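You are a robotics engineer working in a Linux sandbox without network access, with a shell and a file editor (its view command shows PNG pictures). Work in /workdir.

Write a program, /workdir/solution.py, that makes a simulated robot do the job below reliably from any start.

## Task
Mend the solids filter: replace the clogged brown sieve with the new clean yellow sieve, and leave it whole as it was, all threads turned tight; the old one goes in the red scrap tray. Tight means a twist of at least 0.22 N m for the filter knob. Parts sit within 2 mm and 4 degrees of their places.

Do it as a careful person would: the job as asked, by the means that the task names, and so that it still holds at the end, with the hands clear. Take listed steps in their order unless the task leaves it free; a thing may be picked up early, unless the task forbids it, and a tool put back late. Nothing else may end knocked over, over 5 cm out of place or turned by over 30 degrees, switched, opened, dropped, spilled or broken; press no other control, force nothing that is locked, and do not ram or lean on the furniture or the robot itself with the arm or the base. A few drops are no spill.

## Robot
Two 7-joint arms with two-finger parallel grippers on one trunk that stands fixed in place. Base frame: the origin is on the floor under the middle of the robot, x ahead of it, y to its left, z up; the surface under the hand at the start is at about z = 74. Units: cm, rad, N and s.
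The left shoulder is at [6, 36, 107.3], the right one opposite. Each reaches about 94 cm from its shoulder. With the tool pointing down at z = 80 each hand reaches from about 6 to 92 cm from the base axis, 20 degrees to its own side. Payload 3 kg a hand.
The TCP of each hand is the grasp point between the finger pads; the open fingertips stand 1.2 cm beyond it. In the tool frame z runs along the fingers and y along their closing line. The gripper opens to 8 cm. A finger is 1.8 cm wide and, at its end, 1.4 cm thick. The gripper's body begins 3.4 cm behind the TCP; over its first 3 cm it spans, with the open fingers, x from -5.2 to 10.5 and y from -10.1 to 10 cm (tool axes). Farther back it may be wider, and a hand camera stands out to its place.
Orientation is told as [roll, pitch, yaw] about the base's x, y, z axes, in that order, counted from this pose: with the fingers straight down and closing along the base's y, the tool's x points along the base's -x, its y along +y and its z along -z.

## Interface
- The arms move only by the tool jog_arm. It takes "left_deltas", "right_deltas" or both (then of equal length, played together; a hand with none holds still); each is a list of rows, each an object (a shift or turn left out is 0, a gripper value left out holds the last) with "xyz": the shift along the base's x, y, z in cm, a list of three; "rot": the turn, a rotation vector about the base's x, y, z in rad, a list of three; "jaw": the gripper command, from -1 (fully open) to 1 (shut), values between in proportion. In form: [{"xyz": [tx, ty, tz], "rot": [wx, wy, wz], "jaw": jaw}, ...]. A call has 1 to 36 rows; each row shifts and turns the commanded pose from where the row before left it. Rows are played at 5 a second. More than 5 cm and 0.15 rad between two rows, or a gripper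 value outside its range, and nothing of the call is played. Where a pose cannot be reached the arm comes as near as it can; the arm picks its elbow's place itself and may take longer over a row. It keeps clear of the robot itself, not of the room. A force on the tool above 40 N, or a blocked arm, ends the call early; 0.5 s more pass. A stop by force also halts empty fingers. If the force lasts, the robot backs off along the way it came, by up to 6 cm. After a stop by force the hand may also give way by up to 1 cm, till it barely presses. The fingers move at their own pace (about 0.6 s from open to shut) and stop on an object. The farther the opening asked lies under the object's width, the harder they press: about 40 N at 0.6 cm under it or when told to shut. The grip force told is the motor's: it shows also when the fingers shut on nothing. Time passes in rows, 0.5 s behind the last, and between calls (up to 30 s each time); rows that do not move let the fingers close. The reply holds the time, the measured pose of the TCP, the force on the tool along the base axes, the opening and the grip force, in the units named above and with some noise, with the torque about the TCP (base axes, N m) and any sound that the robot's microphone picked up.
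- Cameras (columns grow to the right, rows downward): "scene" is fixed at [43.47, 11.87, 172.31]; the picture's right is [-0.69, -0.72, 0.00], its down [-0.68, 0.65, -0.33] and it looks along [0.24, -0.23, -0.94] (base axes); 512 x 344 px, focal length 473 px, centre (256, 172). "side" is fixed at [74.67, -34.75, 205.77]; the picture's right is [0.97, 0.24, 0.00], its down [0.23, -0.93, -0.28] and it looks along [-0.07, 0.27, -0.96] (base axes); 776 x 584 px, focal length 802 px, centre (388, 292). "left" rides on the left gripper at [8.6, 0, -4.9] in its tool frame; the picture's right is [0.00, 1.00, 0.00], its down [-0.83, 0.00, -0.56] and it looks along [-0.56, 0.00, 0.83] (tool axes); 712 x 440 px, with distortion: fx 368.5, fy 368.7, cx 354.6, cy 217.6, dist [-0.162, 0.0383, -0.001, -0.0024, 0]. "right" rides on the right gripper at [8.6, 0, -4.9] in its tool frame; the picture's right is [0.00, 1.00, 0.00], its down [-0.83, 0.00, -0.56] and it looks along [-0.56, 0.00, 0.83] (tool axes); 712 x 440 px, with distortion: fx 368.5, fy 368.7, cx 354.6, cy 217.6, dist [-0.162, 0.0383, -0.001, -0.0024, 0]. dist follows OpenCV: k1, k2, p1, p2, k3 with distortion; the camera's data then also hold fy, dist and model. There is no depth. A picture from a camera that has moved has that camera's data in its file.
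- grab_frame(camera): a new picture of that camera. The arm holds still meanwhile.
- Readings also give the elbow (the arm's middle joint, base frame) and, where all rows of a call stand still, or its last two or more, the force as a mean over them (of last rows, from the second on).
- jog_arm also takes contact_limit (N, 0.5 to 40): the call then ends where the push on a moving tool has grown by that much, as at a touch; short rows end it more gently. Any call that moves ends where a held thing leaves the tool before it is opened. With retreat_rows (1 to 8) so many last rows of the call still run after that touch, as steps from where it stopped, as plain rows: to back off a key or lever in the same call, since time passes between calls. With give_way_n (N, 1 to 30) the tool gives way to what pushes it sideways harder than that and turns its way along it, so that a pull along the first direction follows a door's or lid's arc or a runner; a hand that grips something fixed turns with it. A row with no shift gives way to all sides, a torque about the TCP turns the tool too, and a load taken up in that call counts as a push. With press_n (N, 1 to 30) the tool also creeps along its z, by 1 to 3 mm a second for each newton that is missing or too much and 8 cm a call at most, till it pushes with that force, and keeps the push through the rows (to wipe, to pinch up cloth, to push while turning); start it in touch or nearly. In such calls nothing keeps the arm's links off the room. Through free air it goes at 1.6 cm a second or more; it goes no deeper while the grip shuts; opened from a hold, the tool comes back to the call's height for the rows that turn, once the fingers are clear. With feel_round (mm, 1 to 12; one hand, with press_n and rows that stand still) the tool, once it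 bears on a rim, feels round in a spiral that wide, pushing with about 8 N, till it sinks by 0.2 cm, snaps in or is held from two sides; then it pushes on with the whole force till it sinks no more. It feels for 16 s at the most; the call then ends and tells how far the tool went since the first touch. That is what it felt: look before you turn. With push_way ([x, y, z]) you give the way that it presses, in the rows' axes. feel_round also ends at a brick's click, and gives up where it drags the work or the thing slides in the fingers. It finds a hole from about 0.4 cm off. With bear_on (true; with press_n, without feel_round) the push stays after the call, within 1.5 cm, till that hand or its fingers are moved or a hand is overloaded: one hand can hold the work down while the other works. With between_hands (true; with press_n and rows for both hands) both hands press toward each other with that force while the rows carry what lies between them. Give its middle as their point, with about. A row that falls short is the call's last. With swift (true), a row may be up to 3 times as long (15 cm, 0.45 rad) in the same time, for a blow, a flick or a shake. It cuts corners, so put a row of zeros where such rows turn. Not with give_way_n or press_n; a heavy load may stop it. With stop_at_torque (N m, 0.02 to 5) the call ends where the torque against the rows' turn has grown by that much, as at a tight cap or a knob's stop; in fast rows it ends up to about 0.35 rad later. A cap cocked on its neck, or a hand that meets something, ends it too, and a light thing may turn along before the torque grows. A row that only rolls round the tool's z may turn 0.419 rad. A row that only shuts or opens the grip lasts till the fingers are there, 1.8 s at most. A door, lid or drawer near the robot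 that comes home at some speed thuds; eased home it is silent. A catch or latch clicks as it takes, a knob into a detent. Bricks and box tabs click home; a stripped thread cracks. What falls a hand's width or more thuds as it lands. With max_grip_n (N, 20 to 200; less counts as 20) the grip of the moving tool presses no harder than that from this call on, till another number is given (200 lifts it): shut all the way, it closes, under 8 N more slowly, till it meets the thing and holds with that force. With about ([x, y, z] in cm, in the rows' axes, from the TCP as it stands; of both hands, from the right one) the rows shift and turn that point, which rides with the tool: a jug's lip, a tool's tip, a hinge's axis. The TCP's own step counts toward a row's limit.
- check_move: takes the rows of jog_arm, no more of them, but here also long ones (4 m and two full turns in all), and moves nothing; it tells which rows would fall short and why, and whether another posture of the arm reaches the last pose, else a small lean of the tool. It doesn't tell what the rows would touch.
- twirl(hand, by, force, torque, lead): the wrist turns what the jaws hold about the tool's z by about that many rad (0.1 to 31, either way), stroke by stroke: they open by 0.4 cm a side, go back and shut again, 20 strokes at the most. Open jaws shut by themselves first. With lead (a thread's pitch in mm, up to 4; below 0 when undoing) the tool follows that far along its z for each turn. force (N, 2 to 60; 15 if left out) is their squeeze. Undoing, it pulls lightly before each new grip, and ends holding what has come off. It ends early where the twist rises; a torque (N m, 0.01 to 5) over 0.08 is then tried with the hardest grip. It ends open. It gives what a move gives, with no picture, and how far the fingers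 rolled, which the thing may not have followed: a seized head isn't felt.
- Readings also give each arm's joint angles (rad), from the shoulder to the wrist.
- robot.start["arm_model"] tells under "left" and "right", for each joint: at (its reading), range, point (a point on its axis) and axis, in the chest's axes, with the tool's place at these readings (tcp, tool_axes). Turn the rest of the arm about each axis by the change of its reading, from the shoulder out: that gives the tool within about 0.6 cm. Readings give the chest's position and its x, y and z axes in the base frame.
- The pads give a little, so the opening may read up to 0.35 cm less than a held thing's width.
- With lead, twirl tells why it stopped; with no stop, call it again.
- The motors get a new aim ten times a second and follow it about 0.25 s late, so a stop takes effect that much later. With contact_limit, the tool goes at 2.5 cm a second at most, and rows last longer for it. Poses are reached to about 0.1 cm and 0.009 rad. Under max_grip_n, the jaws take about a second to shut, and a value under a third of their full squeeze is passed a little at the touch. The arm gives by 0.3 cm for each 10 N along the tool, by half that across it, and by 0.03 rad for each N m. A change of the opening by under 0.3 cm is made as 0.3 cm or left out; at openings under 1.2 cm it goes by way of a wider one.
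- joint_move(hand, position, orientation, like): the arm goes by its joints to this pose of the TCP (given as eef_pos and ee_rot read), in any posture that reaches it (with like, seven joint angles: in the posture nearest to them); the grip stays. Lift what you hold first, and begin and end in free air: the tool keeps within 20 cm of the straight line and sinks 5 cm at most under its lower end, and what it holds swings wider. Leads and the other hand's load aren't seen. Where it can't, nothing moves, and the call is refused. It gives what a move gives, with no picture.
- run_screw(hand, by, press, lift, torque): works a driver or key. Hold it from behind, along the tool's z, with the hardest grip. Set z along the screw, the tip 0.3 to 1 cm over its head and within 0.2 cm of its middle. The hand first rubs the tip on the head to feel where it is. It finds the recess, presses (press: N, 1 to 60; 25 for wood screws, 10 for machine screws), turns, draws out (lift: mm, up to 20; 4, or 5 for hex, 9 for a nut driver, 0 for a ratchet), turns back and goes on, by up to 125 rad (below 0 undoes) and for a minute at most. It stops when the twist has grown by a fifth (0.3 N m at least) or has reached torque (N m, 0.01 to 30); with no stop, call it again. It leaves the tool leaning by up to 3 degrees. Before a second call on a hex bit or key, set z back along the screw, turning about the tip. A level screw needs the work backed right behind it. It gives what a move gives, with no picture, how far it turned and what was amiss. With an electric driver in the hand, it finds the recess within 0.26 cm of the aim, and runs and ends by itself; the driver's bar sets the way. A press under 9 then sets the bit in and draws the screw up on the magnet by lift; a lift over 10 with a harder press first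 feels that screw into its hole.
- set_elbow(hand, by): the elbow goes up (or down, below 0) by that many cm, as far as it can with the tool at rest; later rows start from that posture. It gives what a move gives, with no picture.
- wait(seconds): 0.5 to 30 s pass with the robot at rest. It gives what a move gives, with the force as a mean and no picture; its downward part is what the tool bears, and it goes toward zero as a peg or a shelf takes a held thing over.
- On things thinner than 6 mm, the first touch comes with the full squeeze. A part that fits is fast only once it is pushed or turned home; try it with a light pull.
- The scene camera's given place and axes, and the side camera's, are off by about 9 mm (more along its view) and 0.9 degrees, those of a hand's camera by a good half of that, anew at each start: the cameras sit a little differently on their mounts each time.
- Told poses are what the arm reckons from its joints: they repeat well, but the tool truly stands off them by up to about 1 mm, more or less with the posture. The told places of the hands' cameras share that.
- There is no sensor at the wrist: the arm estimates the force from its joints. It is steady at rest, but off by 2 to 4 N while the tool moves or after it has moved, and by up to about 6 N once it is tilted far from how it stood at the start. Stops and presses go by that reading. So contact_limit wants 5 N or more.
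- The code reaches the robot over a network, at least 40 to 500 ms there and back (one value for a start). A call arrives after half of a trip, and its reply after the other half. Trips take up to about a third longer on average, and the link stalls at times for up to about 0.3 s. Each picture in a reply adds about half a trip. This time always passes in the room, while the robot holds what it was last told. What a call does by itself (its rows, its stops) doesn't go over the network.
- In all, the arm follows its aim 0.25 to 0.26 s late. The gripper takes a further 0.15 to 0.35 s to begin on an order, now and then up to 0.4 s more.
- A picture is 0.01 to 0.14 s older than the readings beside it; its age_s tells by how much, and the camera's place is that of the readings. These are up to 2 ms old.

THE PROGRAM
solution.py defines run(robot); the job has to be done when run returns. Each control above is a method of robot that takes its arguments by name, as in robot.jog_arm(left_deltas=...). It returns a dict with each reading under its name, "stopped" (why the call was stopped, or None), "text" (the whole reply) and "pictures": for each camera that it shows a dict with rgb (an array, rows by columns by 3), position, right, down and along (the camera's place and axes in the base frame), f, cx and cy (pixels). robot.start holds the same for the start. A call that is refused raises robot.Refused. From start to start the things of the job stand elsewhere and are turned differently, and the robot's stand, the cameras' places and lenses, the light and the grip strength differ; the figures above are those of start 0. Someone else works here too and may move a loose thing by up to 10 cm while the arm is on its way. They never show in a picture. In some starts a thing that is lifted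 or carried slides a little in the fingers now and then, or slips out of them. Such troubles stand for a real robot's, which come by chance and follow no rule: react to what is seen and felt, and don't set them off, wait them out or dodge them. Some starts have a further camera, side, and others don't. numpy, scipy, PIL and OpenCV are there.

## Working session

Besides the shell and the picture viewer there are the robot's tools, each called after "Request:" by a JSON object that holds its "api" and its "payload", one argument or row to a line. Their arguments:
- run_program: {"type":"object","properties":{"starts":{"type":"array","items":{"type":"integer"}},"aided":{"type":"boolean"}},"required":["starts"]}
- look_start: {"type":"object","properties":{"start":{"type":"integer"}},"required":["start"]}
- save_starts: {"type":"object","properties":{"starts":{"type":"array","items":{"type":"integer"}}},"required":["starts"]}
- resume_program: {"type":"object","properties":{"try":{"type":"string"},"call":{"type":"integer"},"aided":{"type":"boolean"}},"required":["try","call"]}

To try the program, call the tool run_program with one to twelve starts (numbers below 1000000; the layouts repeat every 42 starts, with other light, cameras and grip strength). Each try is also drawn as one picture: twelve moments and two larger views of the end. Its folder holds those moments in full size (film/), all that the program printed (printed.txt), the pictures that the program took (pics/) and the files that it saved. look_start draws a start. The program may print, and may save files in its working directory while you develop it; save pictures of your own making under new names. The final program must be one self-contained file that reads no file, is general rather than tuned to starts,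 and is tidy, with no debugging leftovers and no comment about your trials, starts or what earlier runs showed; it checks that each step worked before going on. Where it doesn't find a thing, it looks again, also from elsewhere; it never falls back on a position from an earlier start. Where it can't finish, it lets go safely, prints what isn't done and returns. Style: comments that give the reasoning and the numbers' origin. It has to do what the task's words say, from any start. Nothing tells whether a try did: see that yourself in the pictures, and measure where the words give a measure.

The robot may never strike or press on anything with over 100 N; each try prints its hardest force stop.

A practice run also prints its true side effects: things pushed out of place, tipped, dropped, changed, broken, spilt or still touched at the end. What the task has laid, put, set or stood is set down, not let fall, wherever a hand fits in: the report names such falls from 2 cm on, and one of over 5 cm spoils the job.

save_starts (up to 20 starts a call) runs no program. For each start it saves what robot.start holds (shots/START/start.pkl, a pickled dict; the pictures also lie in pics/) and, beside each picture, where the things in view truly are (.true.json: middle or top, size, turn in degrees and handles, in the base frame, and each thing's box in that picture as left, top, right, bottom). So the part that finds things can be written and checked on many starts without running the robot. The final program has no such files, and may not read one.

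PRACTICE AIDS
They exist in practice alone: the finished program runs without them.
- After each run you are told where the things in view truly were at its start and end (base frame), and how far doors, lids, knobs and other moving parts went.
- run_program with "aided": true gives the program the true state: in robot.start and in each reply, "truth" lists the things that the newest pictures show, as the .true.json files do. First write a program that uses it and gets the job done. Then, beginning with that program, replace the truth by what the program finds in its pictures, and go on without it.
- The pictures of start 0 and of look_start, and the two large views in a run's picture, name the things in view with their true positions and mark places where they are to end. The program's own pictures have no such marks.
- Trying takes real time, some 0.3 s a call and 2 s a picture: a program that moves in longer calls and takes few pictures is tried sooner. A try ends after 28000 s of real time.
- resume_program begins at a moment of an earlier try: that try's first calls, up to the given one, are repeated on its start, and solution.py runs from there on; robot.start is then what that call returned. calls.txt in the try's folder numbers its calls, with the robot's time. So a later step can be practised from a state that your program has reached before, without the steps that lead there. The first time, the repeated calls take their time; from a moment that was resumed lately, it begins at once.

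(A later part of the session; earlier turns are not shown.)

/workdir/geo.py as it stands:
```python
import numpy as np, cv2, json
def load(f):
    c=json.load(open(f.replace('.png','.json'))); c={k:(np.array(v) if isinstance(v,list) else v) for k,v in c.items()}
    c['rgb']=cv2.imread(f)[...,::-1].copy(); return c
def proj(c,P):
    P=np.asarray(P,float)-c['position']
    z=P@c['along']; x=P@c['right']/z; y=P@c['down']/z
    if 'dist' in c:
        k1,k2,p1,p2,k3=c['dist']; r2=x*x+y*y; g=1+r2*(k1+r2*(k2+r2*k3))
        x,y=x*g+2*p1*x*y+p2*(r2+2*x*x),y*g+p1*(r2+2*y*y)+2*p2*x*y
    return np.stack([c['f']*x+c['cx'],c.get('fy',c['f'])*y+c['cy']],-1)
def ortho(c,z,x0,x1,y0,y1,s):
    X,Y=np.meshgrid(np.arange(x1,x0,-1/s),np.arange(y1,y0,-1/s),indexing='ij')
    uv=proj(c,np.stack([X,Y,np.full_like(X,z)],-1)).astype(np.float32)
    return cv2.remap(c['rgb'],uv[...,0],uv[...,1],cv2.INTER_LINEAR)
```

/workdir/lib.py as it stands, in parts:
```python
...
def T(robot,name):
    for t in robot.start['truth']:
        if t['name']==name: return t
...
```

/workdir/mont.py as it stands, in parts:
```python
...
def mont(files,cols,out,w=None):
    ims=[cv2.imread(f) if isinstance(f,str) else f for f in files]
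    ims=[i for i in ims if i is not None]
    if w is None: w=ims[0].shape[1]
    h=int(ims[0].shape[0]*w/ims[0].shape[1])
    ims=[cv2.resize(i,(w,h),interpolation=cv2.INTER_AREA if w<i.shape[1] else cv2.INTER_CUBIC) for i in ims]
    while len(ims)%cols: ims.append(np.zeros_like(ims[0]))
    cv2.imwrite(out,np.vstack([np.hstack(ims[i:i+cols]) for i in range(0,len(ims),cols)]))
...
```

View /workdir/v/m1.png

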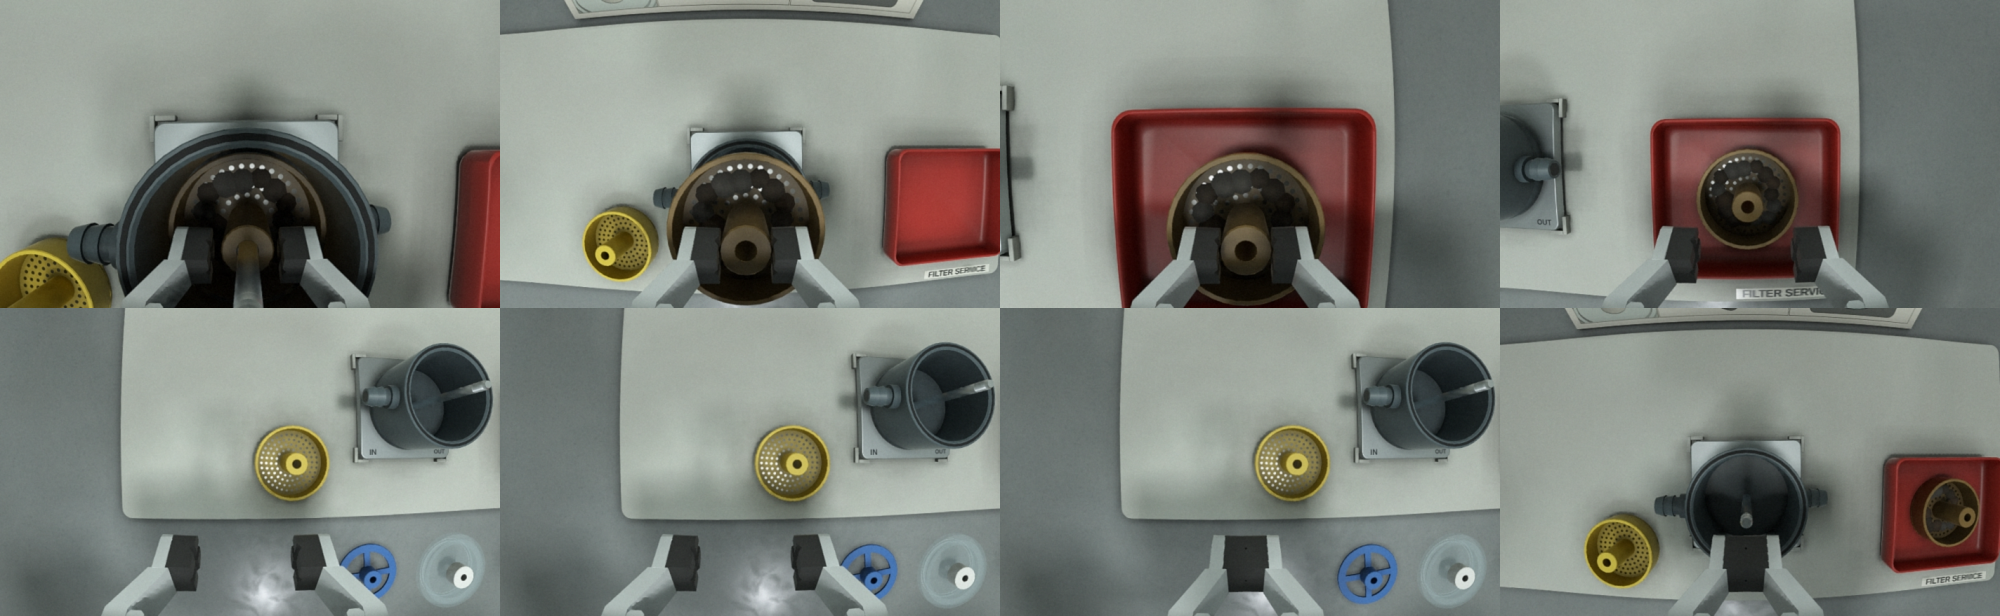

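```bash
cd /workdir; cat > ba.py <<'E'
import numpy as np, cv2, json, glob
from scipy.spatial.transform import Rotation as Rot
from scipy.optimize import least_squares
from geo import load
np.set_printoptions(precision=3,suppress=True,linewidth=200)
R0=np.diag([-1.,1.,-1.])
MP=np.array([8.6,0,-4.9]); s_,c_=0.5625,0.8268
MR=np.array([[0,1,0],[-c_,0,-s_],[-s_,0,c_]]).T
class V:
    def __init__(s,f,off=np.array([-.155,-.11,.105]),w=8.):
        s.f=f; c=s.c=load(f); s.im=cv2.GaussianBlur(c['rgb'].astype(np.float32),(0,0),.8)
        s.R=Rot.from_matrix(np.stack([c['right'],c['down'],c['along']],1)@MR.T).as_matrix(); s.p=c['position']-off-s.R@MP; s.w=w
    def cam(s,m): return s.p+s.R@(MP+m[:3]), s.R@MR@Rot.from_rotvec(m[3:6]).as_matrix()
    def proj(s,P,m):
        p,R=s.cam(m); Q=(P-p)@R; x=Q[...,0]/Q[...,2]; y=Q[...,1]/Q[...,2]; c=s.c
        k1,k2,p1,p2,k3=c['dist']; r2=x*x+y*y; g=1+r2*(k1+r2*(k2+r2*k3))
        x,y=x*g+2*p1*x*y+p2*(r2+2*x*x),y*g+p1*(r2+2*y*y)+2*p2*x*y
        return np.stack([c['f']*x+c['cx'],c['fy']*y+c['cy']],-1)
    def fmask(s,m):
        M=np.zeros(s.im.shape[:2],np.uint8)
        for sg in (1,-1):
            for (y0,y1,z0),(y2,y3,z1) in [((-.1,1.5,1.3),(-.1,1.5,-.75)),((.7,1.5,-.3),(1.2,2.8,-2.4)),((0,2.8,-2.4),(0,2.8,-3.4))]:
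                P=np.array([[x,sg*(s.w/2+y),z] for x in (-1.05,1.05) for y,z in ((y0,z0),(y1,z0),(y2,z1),(y3,z1))])
                cv2.fillConvexPoly(M,cv2.convexHull(s.proj(P@s.R.T+s.p,m).astype(np.int32)),1)
        return cv2.dilate(M,np.ones((7,7)))
def seek(v,uv,n,col,reach):
    st=np.arange(-reach-1,reach+1.01,.5); t=n[:,::-1]*[1,-1]
    G=(uv[:,None,None]+st[None,:,None,None]*n[:,None,None]+np.array([-2,-1,0,1,2])[None,None,:,None]*t[:,None,None]).astype(np.float32).reshape(len(uv),-1,2)
    pr=cv2.remap(v.im,G[...,0],G[...,1],cv2.INTER_LINEAR,borderMode=cv2.BORDER_REPLICATE).reshape(len(uv),len(st),5,3).mean(2)
    d=(pr[:,:-4]-pr[:,4:]); r=np.linalg.norm(d,axis=2)/1.7 if col is None else d@np.array(col,float); st=st[2:-2]
    k=np.argmax(r*np.exp(-.25*(st/reach)**2),1); ok=(k>0)&(k<len(st)-1); k=np.clip(k,1,len(st)-2); i=np.arange(len(uv))
    a,b,c=r[i,k-1],r[i,k],r[i,k+1]; o=st[k]+.5*np.clip((a-c)/(2*np.minimum(a-2*b+c,-1e-6)),-1,1)
    return o,np.where(ok,b,0)
def hidden(P,cam,solids):
    d=cam-P; d/=np.linalg.norm(d,axis=1)[:,None]; Q=P[:,None]+d[:,None]*np.arange(.15,12,.08)[None,:,None]
    r=np.hypot(Q[...,0],Q[...,1]); h=np.zeros(len(P),bool)
    for a,b,z0,z1 in solids: h|=((r>a)&(r<b)&(Q[...,2]>z0)&(Q[...,2]<z1)).any(1)
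    return h
def solve(par,sig,groups,reaches=(10,8,6,4,3,2,2),verbose=True):
    """par: name->value; groups(par)-> list of (view, key, pts, outward, colour, visible)"""
    names=[n for n in par if n in sig]; x0=np.array([par[n] for n in names],float); S=np.array([sig[n] for n in names]); x=x0.copy()
    P=lambda x:{**par,**dict(zip(names,x))}
    M=lambda p,v:np.array([p[getattr(v,'mk','m')+str(i)] for i in range(6)])
    for reach in reaches:
        p=P(x); obs=[]
        for j,(v,key,pts,out,col,vis) in enumerate(groups(p,True)):
            m=M(p,v); uv=v.proj(pts,m); tg=v.proj(pts+.01*out[0],m)-uv; n=tg[:,::-1]*[1,-1]; n/=np.linalg.norm(n,axis=1)[:,None]
            n*=np.sign(((v.proj(pts+.01*out[1],m)-uv)*n).sum(1))[:,None]
            ok=vis&(uv[:,0]>8)&(uv[:,0]<704)&(uv[:,1]>8)&(uv[:,1]<432)
            if not key.startswith('f_'):
                if not hasattr(v,'fm') or reach>4: v.fm=v.fmask(m)
                ok[ok]&=v.fm[uv[ok,1].astype(int),uv[ok,0].astype(int)]==0
            if ok.sum()==0: obs.append(None); continue
            o,s=seek(v,uv[ok],n[ok],col,reach); w=np.clip((s-3)/12,0,1)
            obs.append((ok,uv[ok]+o[:,None]*n[ok],n[ok],w,s))
        def res(x,split=False):
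            p=P(x); r=[]
            for ob,(v,key,pts,out,col,vis) in zip(obs,groups(p,False)):
                if ob is None: continue
                e=((v.proj(pts[ob[0]],M(p,v))-ob[1])*ob[2]).sum(1)
                r.append((key,v,e,ob) if split else e*ob[3])
            return r if split else np.concatenate(r+[(x-x0)/S])
        for it in range(3):
            r=res(x); J=np.stack([(res(x+1e-4*e)-r)/1e-4 for e in np.eye(len(x))],1)
            w=1/(1+(r/(reach*.25))**2); w[-len(x):]=1
            x=x-np.linalg.solve(J.T@(J*w[:,None]),J.T@(r*w))
    out=res(x,True)
    if verbose:
        for key in sorted({o[0] for o in out}):
            e=np.concatenate([o[2] for o in out if o[0]==key]); w=np.concatenate([o[3][3] for o in out if o[0]==key]); s=np.concatenate([o[3][4] for o in out if o[0]==key])
            print('  ',key,len(e),'w %.2f'%w.mean(),'str %.0f'%np.median(s),'mad %.2f'%np.median(abs(e[w>.2])) if (w>.2).any() else '')
    return P(x),out
def draw(out,views,fn,cols=3,size=640):
    from mont import mont
    ims=[]
    for v in views:
        o=[x for x in out if x[1] is v]; A=np.concatenate([x[3][1] for x in o]); lo=A.min(0)-10; hi=A.max(0)+10; c=(lo+hi)/2; h=max(hi-lo)/2; k=size/2/h
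        im=cv2.warpAffine((255*(v.c['rgb'][...,::-1]/255.)**.65).astype('uint8'),np.array([[k,0,size/2-k*c[0]],[0,k,size/2-k*c[1]]]),(size,size),flags=cv2.INTER_CUBIC)
        for key,_,e,ob in o:
            for t,n,ee,w in zip(ob[1],ob[2],e,ob[3]):
                q=(t+ee*n-c)*k+size/2; cv2.circle(im,(int(q[0]*16),int(q[1]*16)),16,(0,255,0) if w>.2 and abs(ee)<1 else (0,0,255),-1,cv2.LINE_AA,4)
        ims.append(im)
    mont(ims,cols,fn)
def ring(o,r,z,n=72,side=None,v=None,m=None,solids=None,vis=True,lobes=None):
    a=np.arange(n)*2*np.pi/n; u=np.stack([np.cos(a),np.sin(a),0*a],1); t=np.stack([-np.sin(a),np.cos(a),0*a],1)
    if lobes is not None:
        k,amp,ph=lobes; r=r+amp*np.cos(k*(a-ph)); t=t*r[:,None]-u*(amp*k*np.sin(k*(a-ph)))[:,None]; P=u*r[:,None]+[0,0,z]
    else: P=u*r+[0,0,z]
    ok=None
    if vis:
        cam=v.cam(m)[0]-o; ok=~hidden(P,cam,solids); f=((cam-P)*u).sum(1)
        if side=='far': ok&=f<0
        if side=='near': ok&=f>0
    return P+o,(t,u),ok
def logviews(run):
    L=json.load(open(f'runs/{run}/log.json')); fs=sorted(glob.glob(f'runs/{run}/pics/*_right.png')+glob.glob(f'runs/{run}/pics/*_left.png'))[-len(L):]
    out=[]
    for l,f in zip(L,fs):
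        v=V(f,w=l['w']); assert np.allclose(v.c['position'],l['cam']); v.tag=l['tag']; v.log=l; out.append(v)
    return out
E
cat > t6.py <<'E'
from ba import *
VS=logviews('009_start0')
for i,v in enumerate(VS): print(i,v.tag,v.p-v.log['pos'],[t['centre'] for t in v.log['truth'] if 'yellow' in t['name']])
LUM=np.ones(3)/3
views=VS[:6]
par=dict(m0=0,m1=.15,m2=-.3,m3=0,m4=0,m5=0,x=68.1,y=-1.5,z=83.5,ro=4.8,ri=4.3,rr=.4,zr=87.5)
def groups(p,vis):
    m=np.array([p['m%d'%i] for i in range(6)]); o=np.array([p['x'],p['y'],0]); G=[]
    S=[(4.35,4.75,75,p['z']-.03),(0,.45,75,87.5)]
    for v in views:
        kw=dict(v=v,m=m,solids=S,vis=vis)
        P,t,ok=ring(o,p['ro'],p['z'],side='far',**kw); G.append((v,'out',P,t,-LUM,ok))
        if 'r1' in p:
            P,t,ok=ring(o,p['r1'],p['z']+p['dz'],**kw); G.append((v,'r1',P,t,-LUM,ok))
            P,t,ok=ring(o,p['r2'],p['z']+p['dz'],**kw); G.append((v,'r2',P,t,LUM,ok))
        P,t,ok=ring(o,p['ri'],p['z'],**kw); G.append((v,'in',P,t,-LUM,ok))
    return G
sig=dict(m0=1,m1=1,m2=1,m3=.02,m4=.02,m5=.02,x=1,y=1,z=1,ro=.1,ri=.1)
p,out=solve(par,sig,groups,reaches=(20,16,12,10,8,6,4,3,2,2)); print({k:round(float(x),4) for k,x in p.items()})
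p.update(r1=p['ro']-.13,r2=p['ri']+.15,dz=0); sig.update(r1=.1,r2=.1,dz=.1)
p,out=solve(p,sig,groups,reaches=(3,3,2,2,2)); print({k:round(float(x),4) for k,x in p.items()})
draw(out,views,'v/m1.png')
E
python3 t6.py
```

```text
0 bowl [-0.029  0.042  0.006] [[58.2, 18.1, 77.4]]
1 bowl [-0.    -0.026 -0.007] [[58.2, 18.1, 77.4]]
2 bowl [ 0.011 -0.006 -0.026] [[58.2, 18.1, 77.4]]
3 bowl [-0.029 -0.014 -0.017] [[58.2, 18.1, 77.4]]
4 bowl [ 0.007 -0.022 -0.018] [[58.2, 18.1, 77.4]]
5 bowl [-0.011  0.017  0.01 ] [[58.2, 18.1, 77.4]]
6 new [-0.003  0.003  0.01 ] [[61.7, 12.6, 77.4]]
7 new [-0.008  0.033 -0.014] [[61.7, 12.6, 77.4]]
8 new [-0.026  0.03   0.011] [[61.7, 12.6, 77.4]]
9 new [-0.021  0.027  0.004] [[61.7, 12.6, 77.4]]
10 baffle [ 0.007  0.007 -0.013] [[61.7, 12.6, 77.4]]
11 baffle [0.024 0.022 0.02 ] [[61.7, 12.6, 77.4]]
12 baffle [-0.029  0.049 -0.043] [[61.7, 12.6, 77.4]]
13 baffle [-0.023 -0.019  0.006] [[61.7, 12.6, 77.4]]
14 lid [0.021 0.029 0.01 ] [[61.7, 12.6, 77.4]]
15 lid [-0.011  0.024  0.006] [[61.7, 12.6, 77.4]]
16 lid [-0.018  0.021  0.018] [[61.7, 12.6, 77.4]]
17 lid [-0.004  0.029  0.003] [[61.7, 12.6, 77.4]]
18 knob [-0.021  0.034  0.001] [[61.7, 12.6, 77.4]]
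19 knob [-0.005  0.025 -0.021] [[61.7, 12.6, 77.4]]
20 knob [-0.008  0.013 -0.012] [[61.7, 12.6, 77.4]]
21 knob [-0.016 -0.009  0.029] [[61.7, 12.6, 77.4]]
22 oldgrip [0.019 0.029 0.013] [[61.7, 12.6, 77.4]]
23 oldheld [ 0.008 -0.004  0.033] [[61.7, 12.6, 77.4]]
24 oldheld [-0.004 -0.008  0.004] [[61.7, 12.6, 77.4]]
25 tray [-0.002  0.005 -0.017] [[61.7, 12.6, 77.4]]
26 new [ 0.01  -0.008 -0.008] [[61.7, 12.6, 77.4]]
27 new [0.023 0.003 0.   ] [[61.7, 12.6, 77.4]]
28 newheld [0.023 0.013 0.011] [[61.7, 12.6, 77.4]]
29 newheld [-0.01   0.006 -0.018] [[61.7, 12.6, 77.4]]
   in 426 w 0.94 str 32 mad 0.36
   out 304 w 0.95 str 43 mad 0.59
{'m0': 0.6041, 'm1': -0.128, 'm2': -0.8337, 'm3': -0.0021, 'm4': 0.0201, 'm5': -0.0045, 'x': 68.0626, 'y': -1.506, 'z': 83.3855, 'ro': 4.8526, 'ri': 4.836, 'rr': 0.4, 'zr': 87.5}
   in 426 w 0.94 str 33 mad 0.33
   out 303 w 0.92 str 42 mad 0.46
   r1 426 w 0.94 str 33 mad 0.31
   r2 427 w 0.10 str 0 mad 0.43
{'m0': 0.626, 'm1': -0.1348, 'm2': -0.8965, 'm3': -0.0021, 'm4': 0.0206, 'm5': -0.0043, 'x': 68.0605, 'y': -1.5046, 'z': 83.4203, 'ro': 4.8468, 'ri': 4.8466, 'rr': 0.4, 'zr': 87.5, 'r1': 4.8462, 'r2': 5.0026, 'dz': -0.0004}
```

View /workdir/v/m1.png

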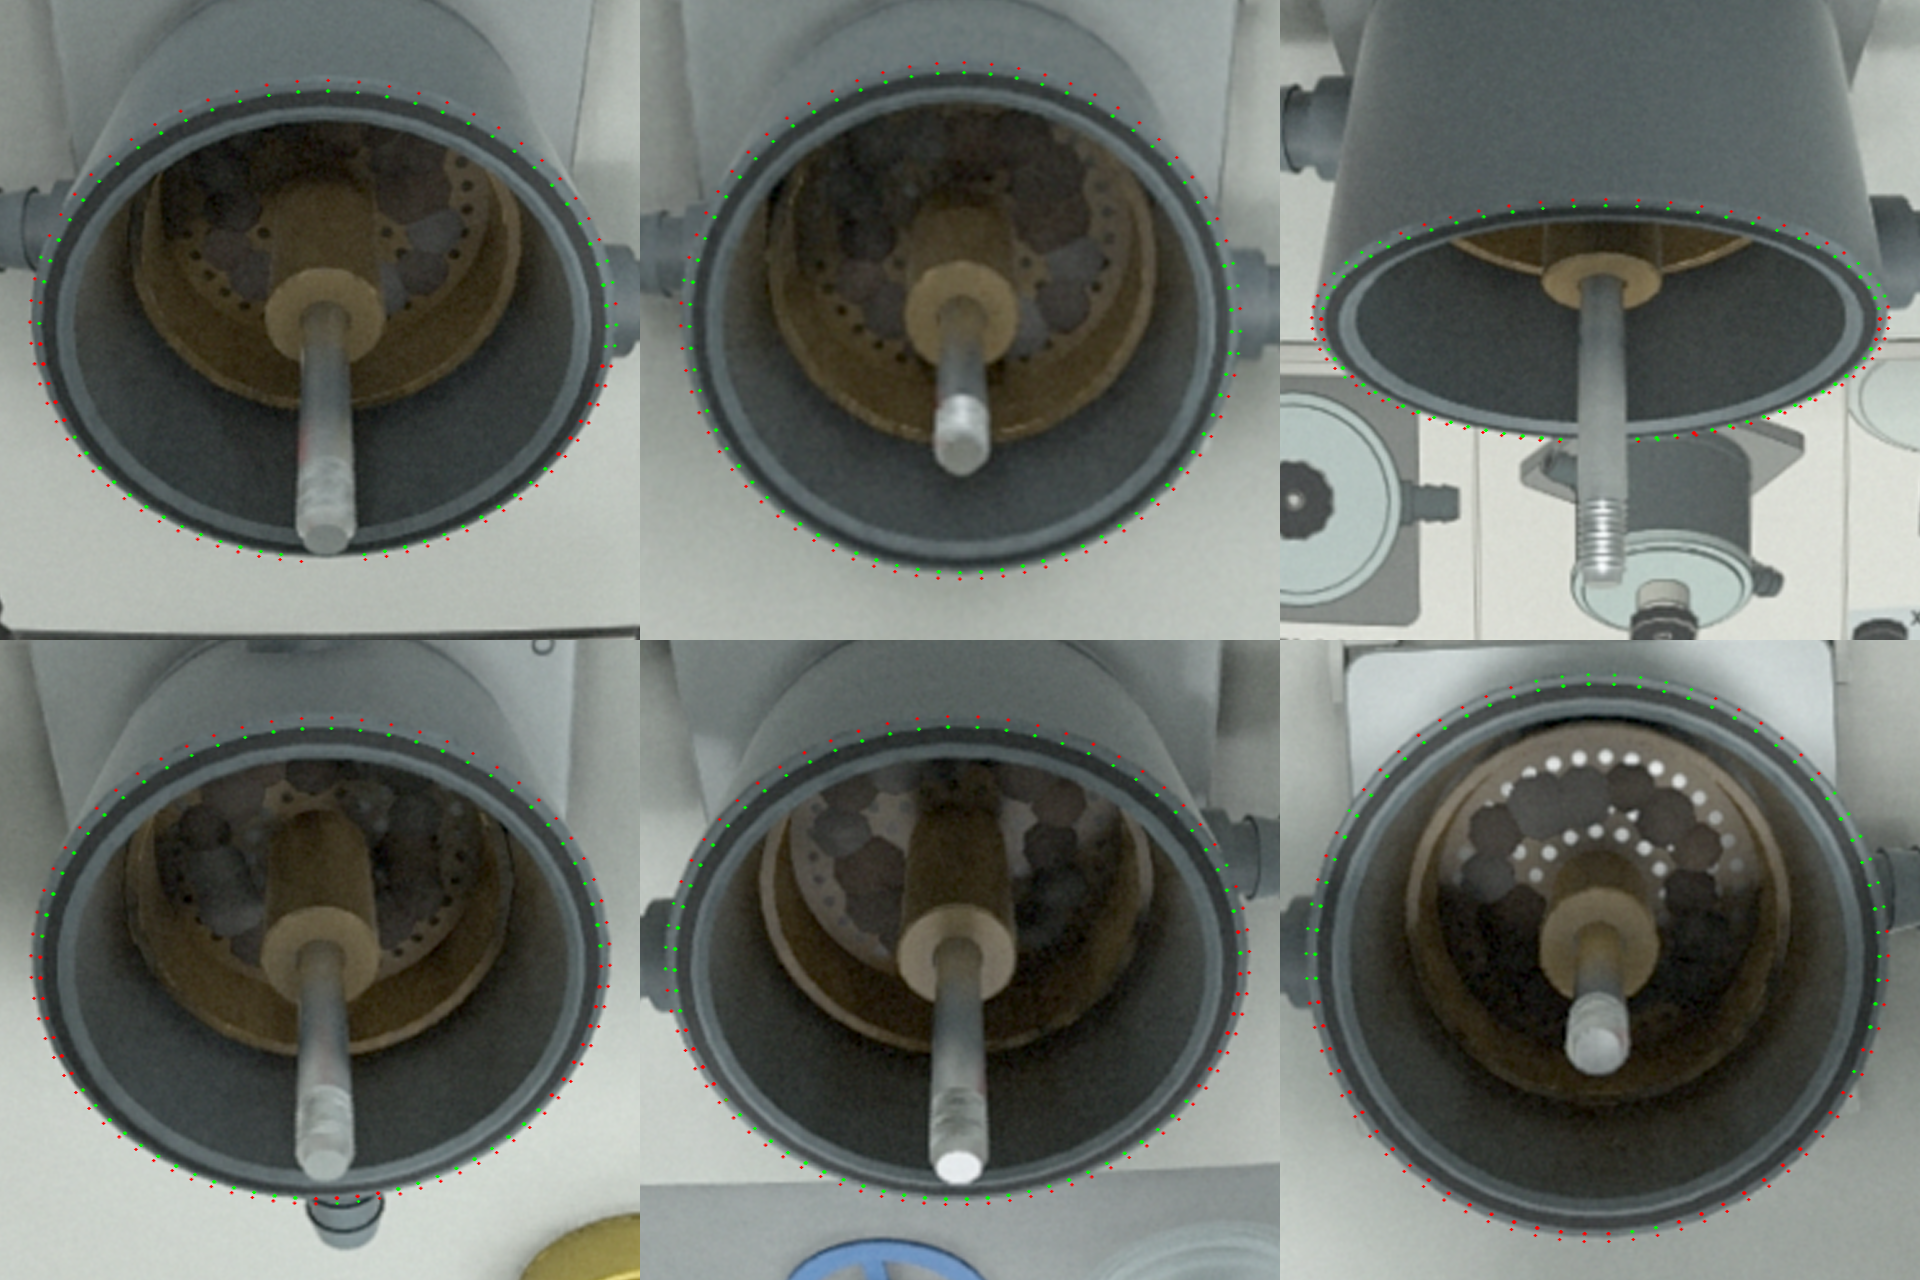

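```bash
cd /workdir; cat > t7.py <<'E'
from ba import *
import pickle
VS=logviews('009_start0')
LUM=np.ones(3)/3; YEL=np.array([.5,.5,-1]); BLU=np.array([-1,0,1.]); BRO=np.array([1,0,-1.])
M0=dict(m0=.62,m1=-.135,m2=-.88,m3=-.002,m4=.0206,m5=-.0043)
mm=lambda p:np.array([p['m%d'%i] for i in range(6)])
def gb(p,vis):
    m=mm(p); o=np.array([p['x'],p['y'],0]); G=[]
    S=[(4.4,4.8,75,p['z']-.03),(0,.5,75,87.5)]
    for v in VS[:6]:
        kw=dict(v=v,m=m,solids=S,vis=vis)
        P,t,ok=ring(o,p['ro'],p['z'],side='far',**kw); G.append((v,'out',P,t,-LUM,ok))
        P,t,ok=ring(o,p['r1'],p['z']+p['dz'],side='near',**kw); G.append((v,'r1',P,t,-LUM,ok))
        P,t,ok=ring(o,p['r2'],p['z']+p['dz'],**kw); G.append((v,'r2',P,t,LUM,ok))
        P,t,ok=ring(o,p['ri'],p['z'],**kw); G.append((v,'in',P,t,-LUM,ok))
        kw['solids']=[(4.35,5,75,83.4),(0,.45,75,87.5)]
        P,t,ok=ring(o+[p['hx'],p['hy'],0],p['hr'],p['hz'],**kw); G.append((v,'oldhub',P,t,BRO,ok))
    return G
def gn(p,vis):
    m=mm(p); o=np.array([p['nx'],p['ny'],p['nz']]); G=[]
    S=[(3.72,3.97,0,p['n_h']-.03),(0.5,1.07,0,4.77)]
    for v in [VS[i] for i in (6,7,9,26,29)]:
        kw=dict(v=v,m=m,solids=S,vis=vis)
        P,t,ok=ring(o,p['n_ro'],p['n_h'],**kw); G.append((v,'n_out',P,t,YEL,ok))
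        P,t,ok=ring(o,p['n_ri'],p['n_h'],**kw); G.append((v,'n_in',P,t,-YEL,ok))
        P,t,ok=ring(o,p['n_rh'],4.8,n=36,**kw); G.append((v,'n_hub',P,t,YEL,ok))
        P,t,ok=ring(o,p['n_rb'],4.8,n=18,**kw); G.append((v,'n_bore',P,t,-YEL,ok))
        P,t,ok=ring(o,p['n_rf'],p['n_zf'],side='near',**kw); G.append((v,'n_foot',P,t,YEL,ok))
    return G
def gf(p,vis):
    m=mm(p); o=np.array([p['bx'],p['by'],p['bz']]); G=[]
    S=[(3.1,4.07,0,p['b_h']-.03),(0.5,1.12,0,1.77)]
    for v in VS[10:14]:
        kw=dict(v=v,m=m,solids=S,vis=vis)
        P,t,ok=ring(o,p['b_ro'],p['b_h'],side='far',**kw); G.append((v,'b_out',P,t,BLU,ok))
        P,t,ok=ring(o,p['b_ro'],p['b_zf'],side='near',**kw); G.append((v,'b_foot',P,t,BLU,ok))
        P,t,ok=ring(o,p['b_ri'],p['b_h'],side='near',**kw); G.append((v,'b_in',P,t,-BLU,ok))
        P,t,ok=ring(o,p['b_rh'],1.8,n=36,**kw); G.append((v,'b_hub',P,t,np.array([0,.5,.5]),ok))
        P,t,ok=ring(o,p['b_rb'],1.8,n=18,**kw); G.append((v,'b_bore',P,t,np.array([0,-.5,-.5]),ok))
    return G
def gl(p,vis):
    m=mm(p); o=np.array([p['lx'],p['ly'],p['lz']]); G=[]
    S=[(0.5,1.47,p['l_zb']+.03,3.27)]
    for v in VS[14:18]:
        kw=dict(v=v,m=m,solids=S,vis=vis)
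        P,t,ok=ring(o,p['l_ro'],p['l_h'],side='far',**kw); G.append((v,'l_out',P,t,np.array([0,.5,.5]),ok))
        P,t,ok=ring(o,p['l_rf'],p['l_zf'],side='near',**kw); G.append((v,'l_foot',P,t,np.array([0,.5,.5]),ok))
        P,t,ok=ring(o,p['l_rh'],3.3,n=36,**kw); G.append((v,'l_hub',P,t,None,ok))
        P,t,ok=ring(o,p['l_rh'],p['l_zb'],n=36,side='near',**kw); G.append((v,'l_hubfoot',P,t,None,ok))
        P,t,ok=ring(o,p['l_rb'],3.3,n=18,**kw); G.append((v,'l_bore',P,t,-LUM,ok))
    return G
def gk(p,vis):
    m=mm(p); o=np.array([p['kx'],p['ky'],p['kz']]); G=[]
    S=[(0.5,1.7,p['k_zb']+.03,1.57)]
    for v in VS[18:22]:
        kw=dict(v=v,m=m,solids=S,vis=vis); lb=(12,p['k_a'],p['k_ph'])
        P,t,ok=ring(o,p['k_r'],1.6,side='far',lobes=lb,n=96,**kw); G.append((v,'k_top',P,t,-LUM,ok))
        P,t,ok=ring(o,p['k_r'],p['k_zb'],side='near',lobes=lb,n=96,**kw); G.append((v,'k_foot',P,t,-LUM,ok))
        P,t,ok=ring(o,p['k_rb'],1.6,n=18,**kw); G.append((v,'k_bore',P,t,-LUM,ok))
    return G
def pr(p,sig): print({k:round(float(p[k]),3) for k in sig})
P=dict(M0); SIG={}
def stage(g,pos,shape,reaches=(8,6,4,3)):
    global P
    P.update(pos); P.update(shape); s={k:.3 for k in pos}
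    P,out=solve(P,s,g,reaches=reaches,verbose=False); s.update({k:.15 for k in shape})
    P,out=solve(P,s,g,reaches=(4,3,3,2,2) if len(reaches)>2 else reaches); pr(P,s); SIG.update(s); return out
stage(gb,dict(x=68.06,y=-1.505,z=83.42,hx=0,hy=0),dict(ro=4.98,r1=4.85,r2=4.58,ri=4.37,dz=0,hr=1.1,hz=82.2),(2,2))
stage(gn,dict(nx=61.7,ny=12.6,nz=75),dict(n_ro=4,n_ri=3.7,n_h=2.8,n_rh=1.1,n_rb=.44,n_rf=4,n_zf=0.1))
stage(gf,dict(bx=47.2,by=2,bz=74),dict(b_ro=4.1,b_ri=3.1,b_h=.3,b_rh=1.15,b_rb=.44,b_zf=0))
stage(gl,dict(lx=46.9,ly=-10,lz=74),dict(l_ro=5.2,l_rf=5.2,l_h=1.1,l_zf=.5,l_rh=1.5,l_rb=.44,l_zb=1.7))
stage(gk,dict(kx=47.2,ky=-21.9,kz=74,k_ph=np.radians(-21)),dict(k_r=1.93,k_a=.06,k_zb=.5,k_rb=.38))
SIG.update(m0=1,m1=1,m2=1,m3=.02,m4=.02,m5=.02)
P,out=solve(P,SIG,lambda p,v:gb(p,v)+gn(p,v)+gf(p,v)+gl(p,v)+gk(p,v),reaches=(3,2,2)); pr(P,SIG); print(mm(P).round(4).tolist())
pickle.dump(P,open('geo0.pkl','wb'))
draw(out,[VS[i] for i in (0,5,6,7,10,11,14,15,16,18,19,20)],'v/m1.png',4,500)
E
python3 t7.py
```

```text
   in 417 w 0.69 str 16 mad 0.62
   oldhub 366 w 0.46 str 8 mad 0.49
   out 306 w 0.77 str 45 mad 0.36
   r1 123 w 1.00 str 25 mad 0.19
   r2 420 w 1.00 str 24 mad 0.23
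{'x': 68.057, 'y': -1.503, 'z': 83.252, 'hx': 0.03, 'hy': 0.001, 'ro': 5.006, 'r1': 4.83, 'r2': 4.574, 'ri': 4.321, 'dz': 0.09, 'hr': 1.089, 'hz': 82.027}
   n_bore 54 w 1.00 str 38 mad 0.70
   n_foot 104 w 0.96 str 21 mad 0.39
   n_hub 128 w 0.85 str 23 mad 0.75
   n_in 312 w 0.97 str 21 mad 0.52
   n_out 314 w 0.97 str 38 mad 0.58
{'nx': 61.702, 'ny': 12.628, 'nz': 74.759, 'n_ro': 4.011, 'n_ri': 3.703, 'n_h': 2.634, 'n_rh': 1.086, 'n_rb': 0.427, 'n_rf': 4.018, 'n_zf': 0.184}
   b_bore 72 w 1.00 str 42 mad 0.41
   b_foot 79 w 0.93 str 24 mad 0.39
   b_hub 144 w 0.79 str 17 mad 0.65
   b_in 88 w 0.87 str 28 mad 0.46
   b_out 201 w 1.00 str 33 mad 0.35
{'bx': 47.091, 'by': 2.037, 'bz': 73.871, 'b_ro': 4.084, 'b_ri': 3.096, 'b_h': 0.288, 'b_rh': 1.186, 'b_rb': 0.444, 'b_zf': 0.108}
   l_bore 72 w 1.00 str 64 mad 0.43
   l_foot 72 w 0.77 str 13 mad 0.25
   l_hub 144 w 0.82 str 20 mad 0.58
   l_hubfoot 61 w 0.88 str 22 mad 0.39
   l_out 207 w 0.71 str 13 mad 0.37
{'lx': 46.88, 'ly': -9.968, 'lz': 73.901, 'l_ro': 5.191, 'l_rf': 5.201, 'l_h': 1.47, 'l_zf': 0.708, 'l_rh': 1.486, 'l_rb': 0.436, 'l_zb': 1.859}
   k_bore 72 w 0.86 str 20 mad 0.57
   k_foot 140 w 0.31 str 3 mad 0.38
   k_top 244 w 0.90 str 27 mad 0.42
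{'kx': 47.083, 'ky': -21.917, 'kz': 73.881, 'k_ph': -0.619, 'k_r': 1.941, 'k_a': 0.043, 'k_zb': 0.61, 'k_rb': 0.416}
   b_bore 72 w 1.00 str 44 mad 0.23
   b_foot 79 w 0.95 str 25 mad 0.30
   b_hub 144 w 0.81 str 17 mad 0.47
   b_in 88 w 0.87 str 28 mad 0.14
   b_out 200 w 1.00 str 33 mad 0.21
   in 418 w 0.93 str 19 mad 0.17
   k_bore 72 w 0.86 str 20 mad 0.32
   k_foot 140 w 0.31 str 4 mad 0.37
   k_top 244 w 0.90 str 27 mad 0.33
   l_bore 72 w 1.00 str 66 mad 0.19
   l_foot 73 w 0.77 str 13 mad 0.22
   l_hub 144 w 0.92 str 23 mad 0.58
   l_hubfoot 61 w 0.88 str 22 mad 0.17
   l_out 208 w 0.71 str 13 mad 0.18
   n_bore 54 w 1.00 str 38 mad 0.29
   n_foot 102 w 0.96 str 20 mad 0.14
   n_hub 128 w 0.87 str 23 mad 0.16
   n_in 312 w 0.98 str 21 mad 0.39
   n_out 313 w 0.97 str 39 mad 0.17
   oldhub 366 w 0.46 str 8 mad 0.35
   out 306 w 0.83 str 45 mad 0.25
   r1 123 w 1.00 str 25 mad 0.21
   r2 422 w 1.00 str 24 mad 0.18
{'x': 68.05, 'y': -1.499, 'z': 83.32, 'hx': 0.021, 'hy': -0.001, 'ro': 5.023, 'r1': 4.799, 'r2': 4.551, 'ri': 4.284, 'dz': 0.147, 'hr': 1.087, 'hz': 82.135, 'nx': 61.649, 'ny': 12.66, 'nz': 74.931, 'n_ro': 3.989, 'n_ri': 3.67, 'n_h': 2.617, 'n_rh': 1.088, 'n_rb': 0.429, 'n_rf': 3.976, 'n_zf': 0.142, 'bx': 47.102, 'by': 2.055, 'bz': 73.969, 'b_ro': 4.079, 'b_ri': 3.079, 'b_h': 0.283, 'b_rh': 1.184, 'b_rb': 0.435, 'b_zf': 0.221, 'lx': 46.881, 'ly': -9.957, 'lz': 73.996, 'l_ro': 5.163, 'l_rf': 5.159, 'l_h': 1.503, 'l_zf': 0.666, 'l_rh': 1.474, 'l_rb': 0.44, 'l_zb': 1.85, 'kx': 47.124, 'ky': -21.898, 'kz': 73.96, 'k_ph': -0.624, 'k_r': 1.93, 'k_a': 0.048, 'k_zb': 0.587, 'k_rb': 0.41, 'm0': 0.588, 'm1': -0.001, 'm2': -0.919, 'm3': -0.004, 'm4': 0.013, 'm5': 0.001}
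[0.5879, -0.0009, -0.9192, -0.0038, 0.0133, 0.0008]
```

View /workdir/v/m1.png

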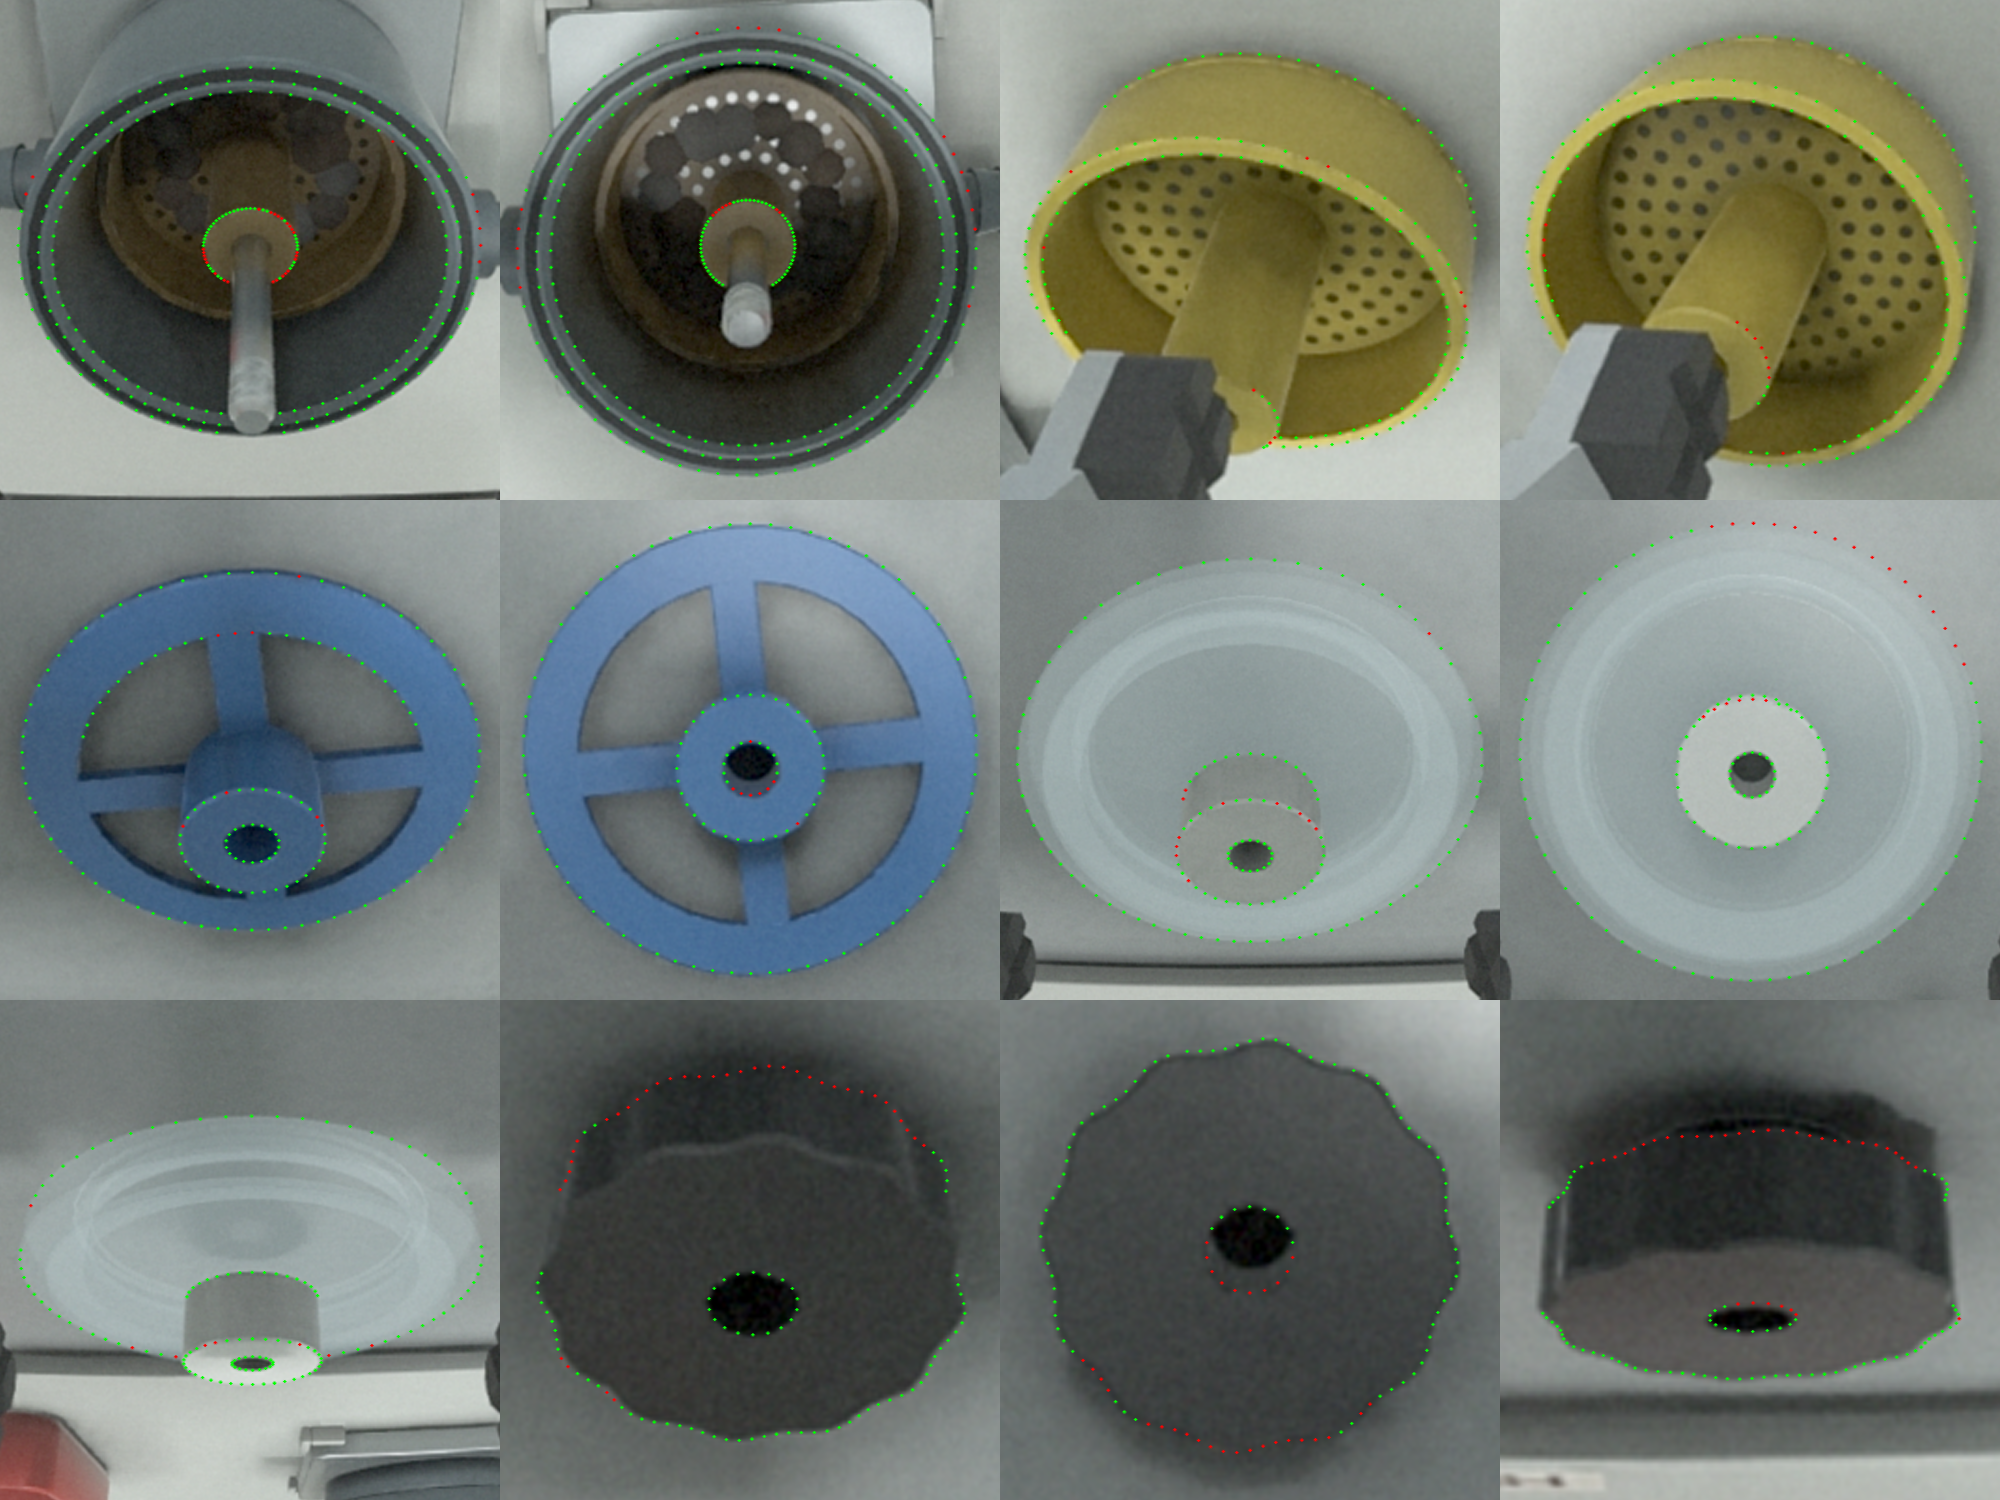

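```bash
cd /workdir; cat > t8.py <<'E'
from ba import *
import pickle
VS=logviews('009_start0'); P=pickle.load(open('geo0.pkl','rb'))
LUM=np.ones(3)/3
def line(v,a,b,out,n=10):
    a,b,out=map(np.array,(a,b,out)); Q=a+(b-a)*np.linspace(0,1,n)[:,None]; PP=[];T=[];O=[]
    for sg in (1,-1):
        f=np.array([1,sg,1]); PP.append((Q+[0,v.w/2,0])*f); T.append(np.tile((b-a)*f,(n,1))); O.append(np.tile(out*f,(n,1)))
    return np.vstack(PP)@v.R.T+v.p,(np.vstack(T)@v.R.T,np.vstack(O)@v.R.T),np.ones(2*n,bool)
views=[VS[i] for i in (0,3,5,9,11,13,15,17,19,21)]
def g(p,vis):
    G=[]
    for v in views:
        P,t,ok=line(v,[.85,.3,p['tip']],[.85,.85,p['tip2']],[0,0,1],6); G.append((v,'f_tip',P,t,-LUM,ok))
        P,t,ok=line(v,[.87,p['y0'],.9],[.9,p['y1'],-.3],[0,1,0]); G.append((v,'f_side',P,t,-LUM,ok))
        P,t,ok=line(v,[.6,p['y2'],-.6],[-.6,p['y3'],-.6],[0,1,0]); G.append((v,'f_back',P,t,-LUM,ok))
        P,t,ok=line(v,[-.9,.3,p['bk']],[-.9,.8,p['bk2']],[-1,0,0],6); G.append((v,'f_far',P,t,-LUM,ok))
    return G
s=dict(tip=1.2,tip2=1.2,y0=1.0,y1=1.0,y2=1.0,y3=1.0,bk=-.6,bk2=-.6); P.update(s)
P,out=solve(P,{k:.3 for k in s},g,reaches=(10,8,5,3,2,2)); print({k:round(float(P[k]),3) for k in s})
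for key,v,e,ob in out:
    if key in('f_side','f_tip'): n=len(e)//2; print(key,v.w,e[:n].mean().round(2),e[n:].mean().round(2))
draw(out,views[3:7],'v/m1.png',2,900)
E
python3 t8.py
```

```text
   f_back 200 w 1.00 str 42 mad 0.08
   f_far 120 w 0.71 str 50 mad 0.15
   f_side 200 w 1.00 str 56 mad 0.09
   f_tip 120 w 1.00 str 43 mad 0.11
{'tip': 0.955, 'tip2': 0.961, 'y0': 0.945, 'y1': 0.941, 'y2': 0.818, 'y3': 0.818, 'bk': -0.555, 'bk2': -0.56}
f_tip 7.99 -0.02 -0.09
f_side 7.99 -0.0 0.03
f_tip 7.99 0.15 -0.08
f_side 7.99 -0.03 0.14
f_tip 7.99 0.26 -0.03
f_side 7.99 0.18 -0.13
f_tip 7.99 0.05 -0.12
f_side 7.99 0.04 -0.01
f_tip 7.99 0.16 -0.15
f_side 7.99 0.08 0.07
f_tip 7.99 0.14 -0.13
f_side 7.99 0.05 -0.12
f_tip 7.99 0.23 -0.14
f_side 7.99 0.08 0.02
f_tip 7.99 0.09 -0.09
f_side 7.99 0.07 -0.07
f_tip 7.99 0.2 -0.11
f_side 7.99 0.07 0.05
f_tip 7.99 -0.03 -0.03
f_side 7.99 0.07 -0.11
```

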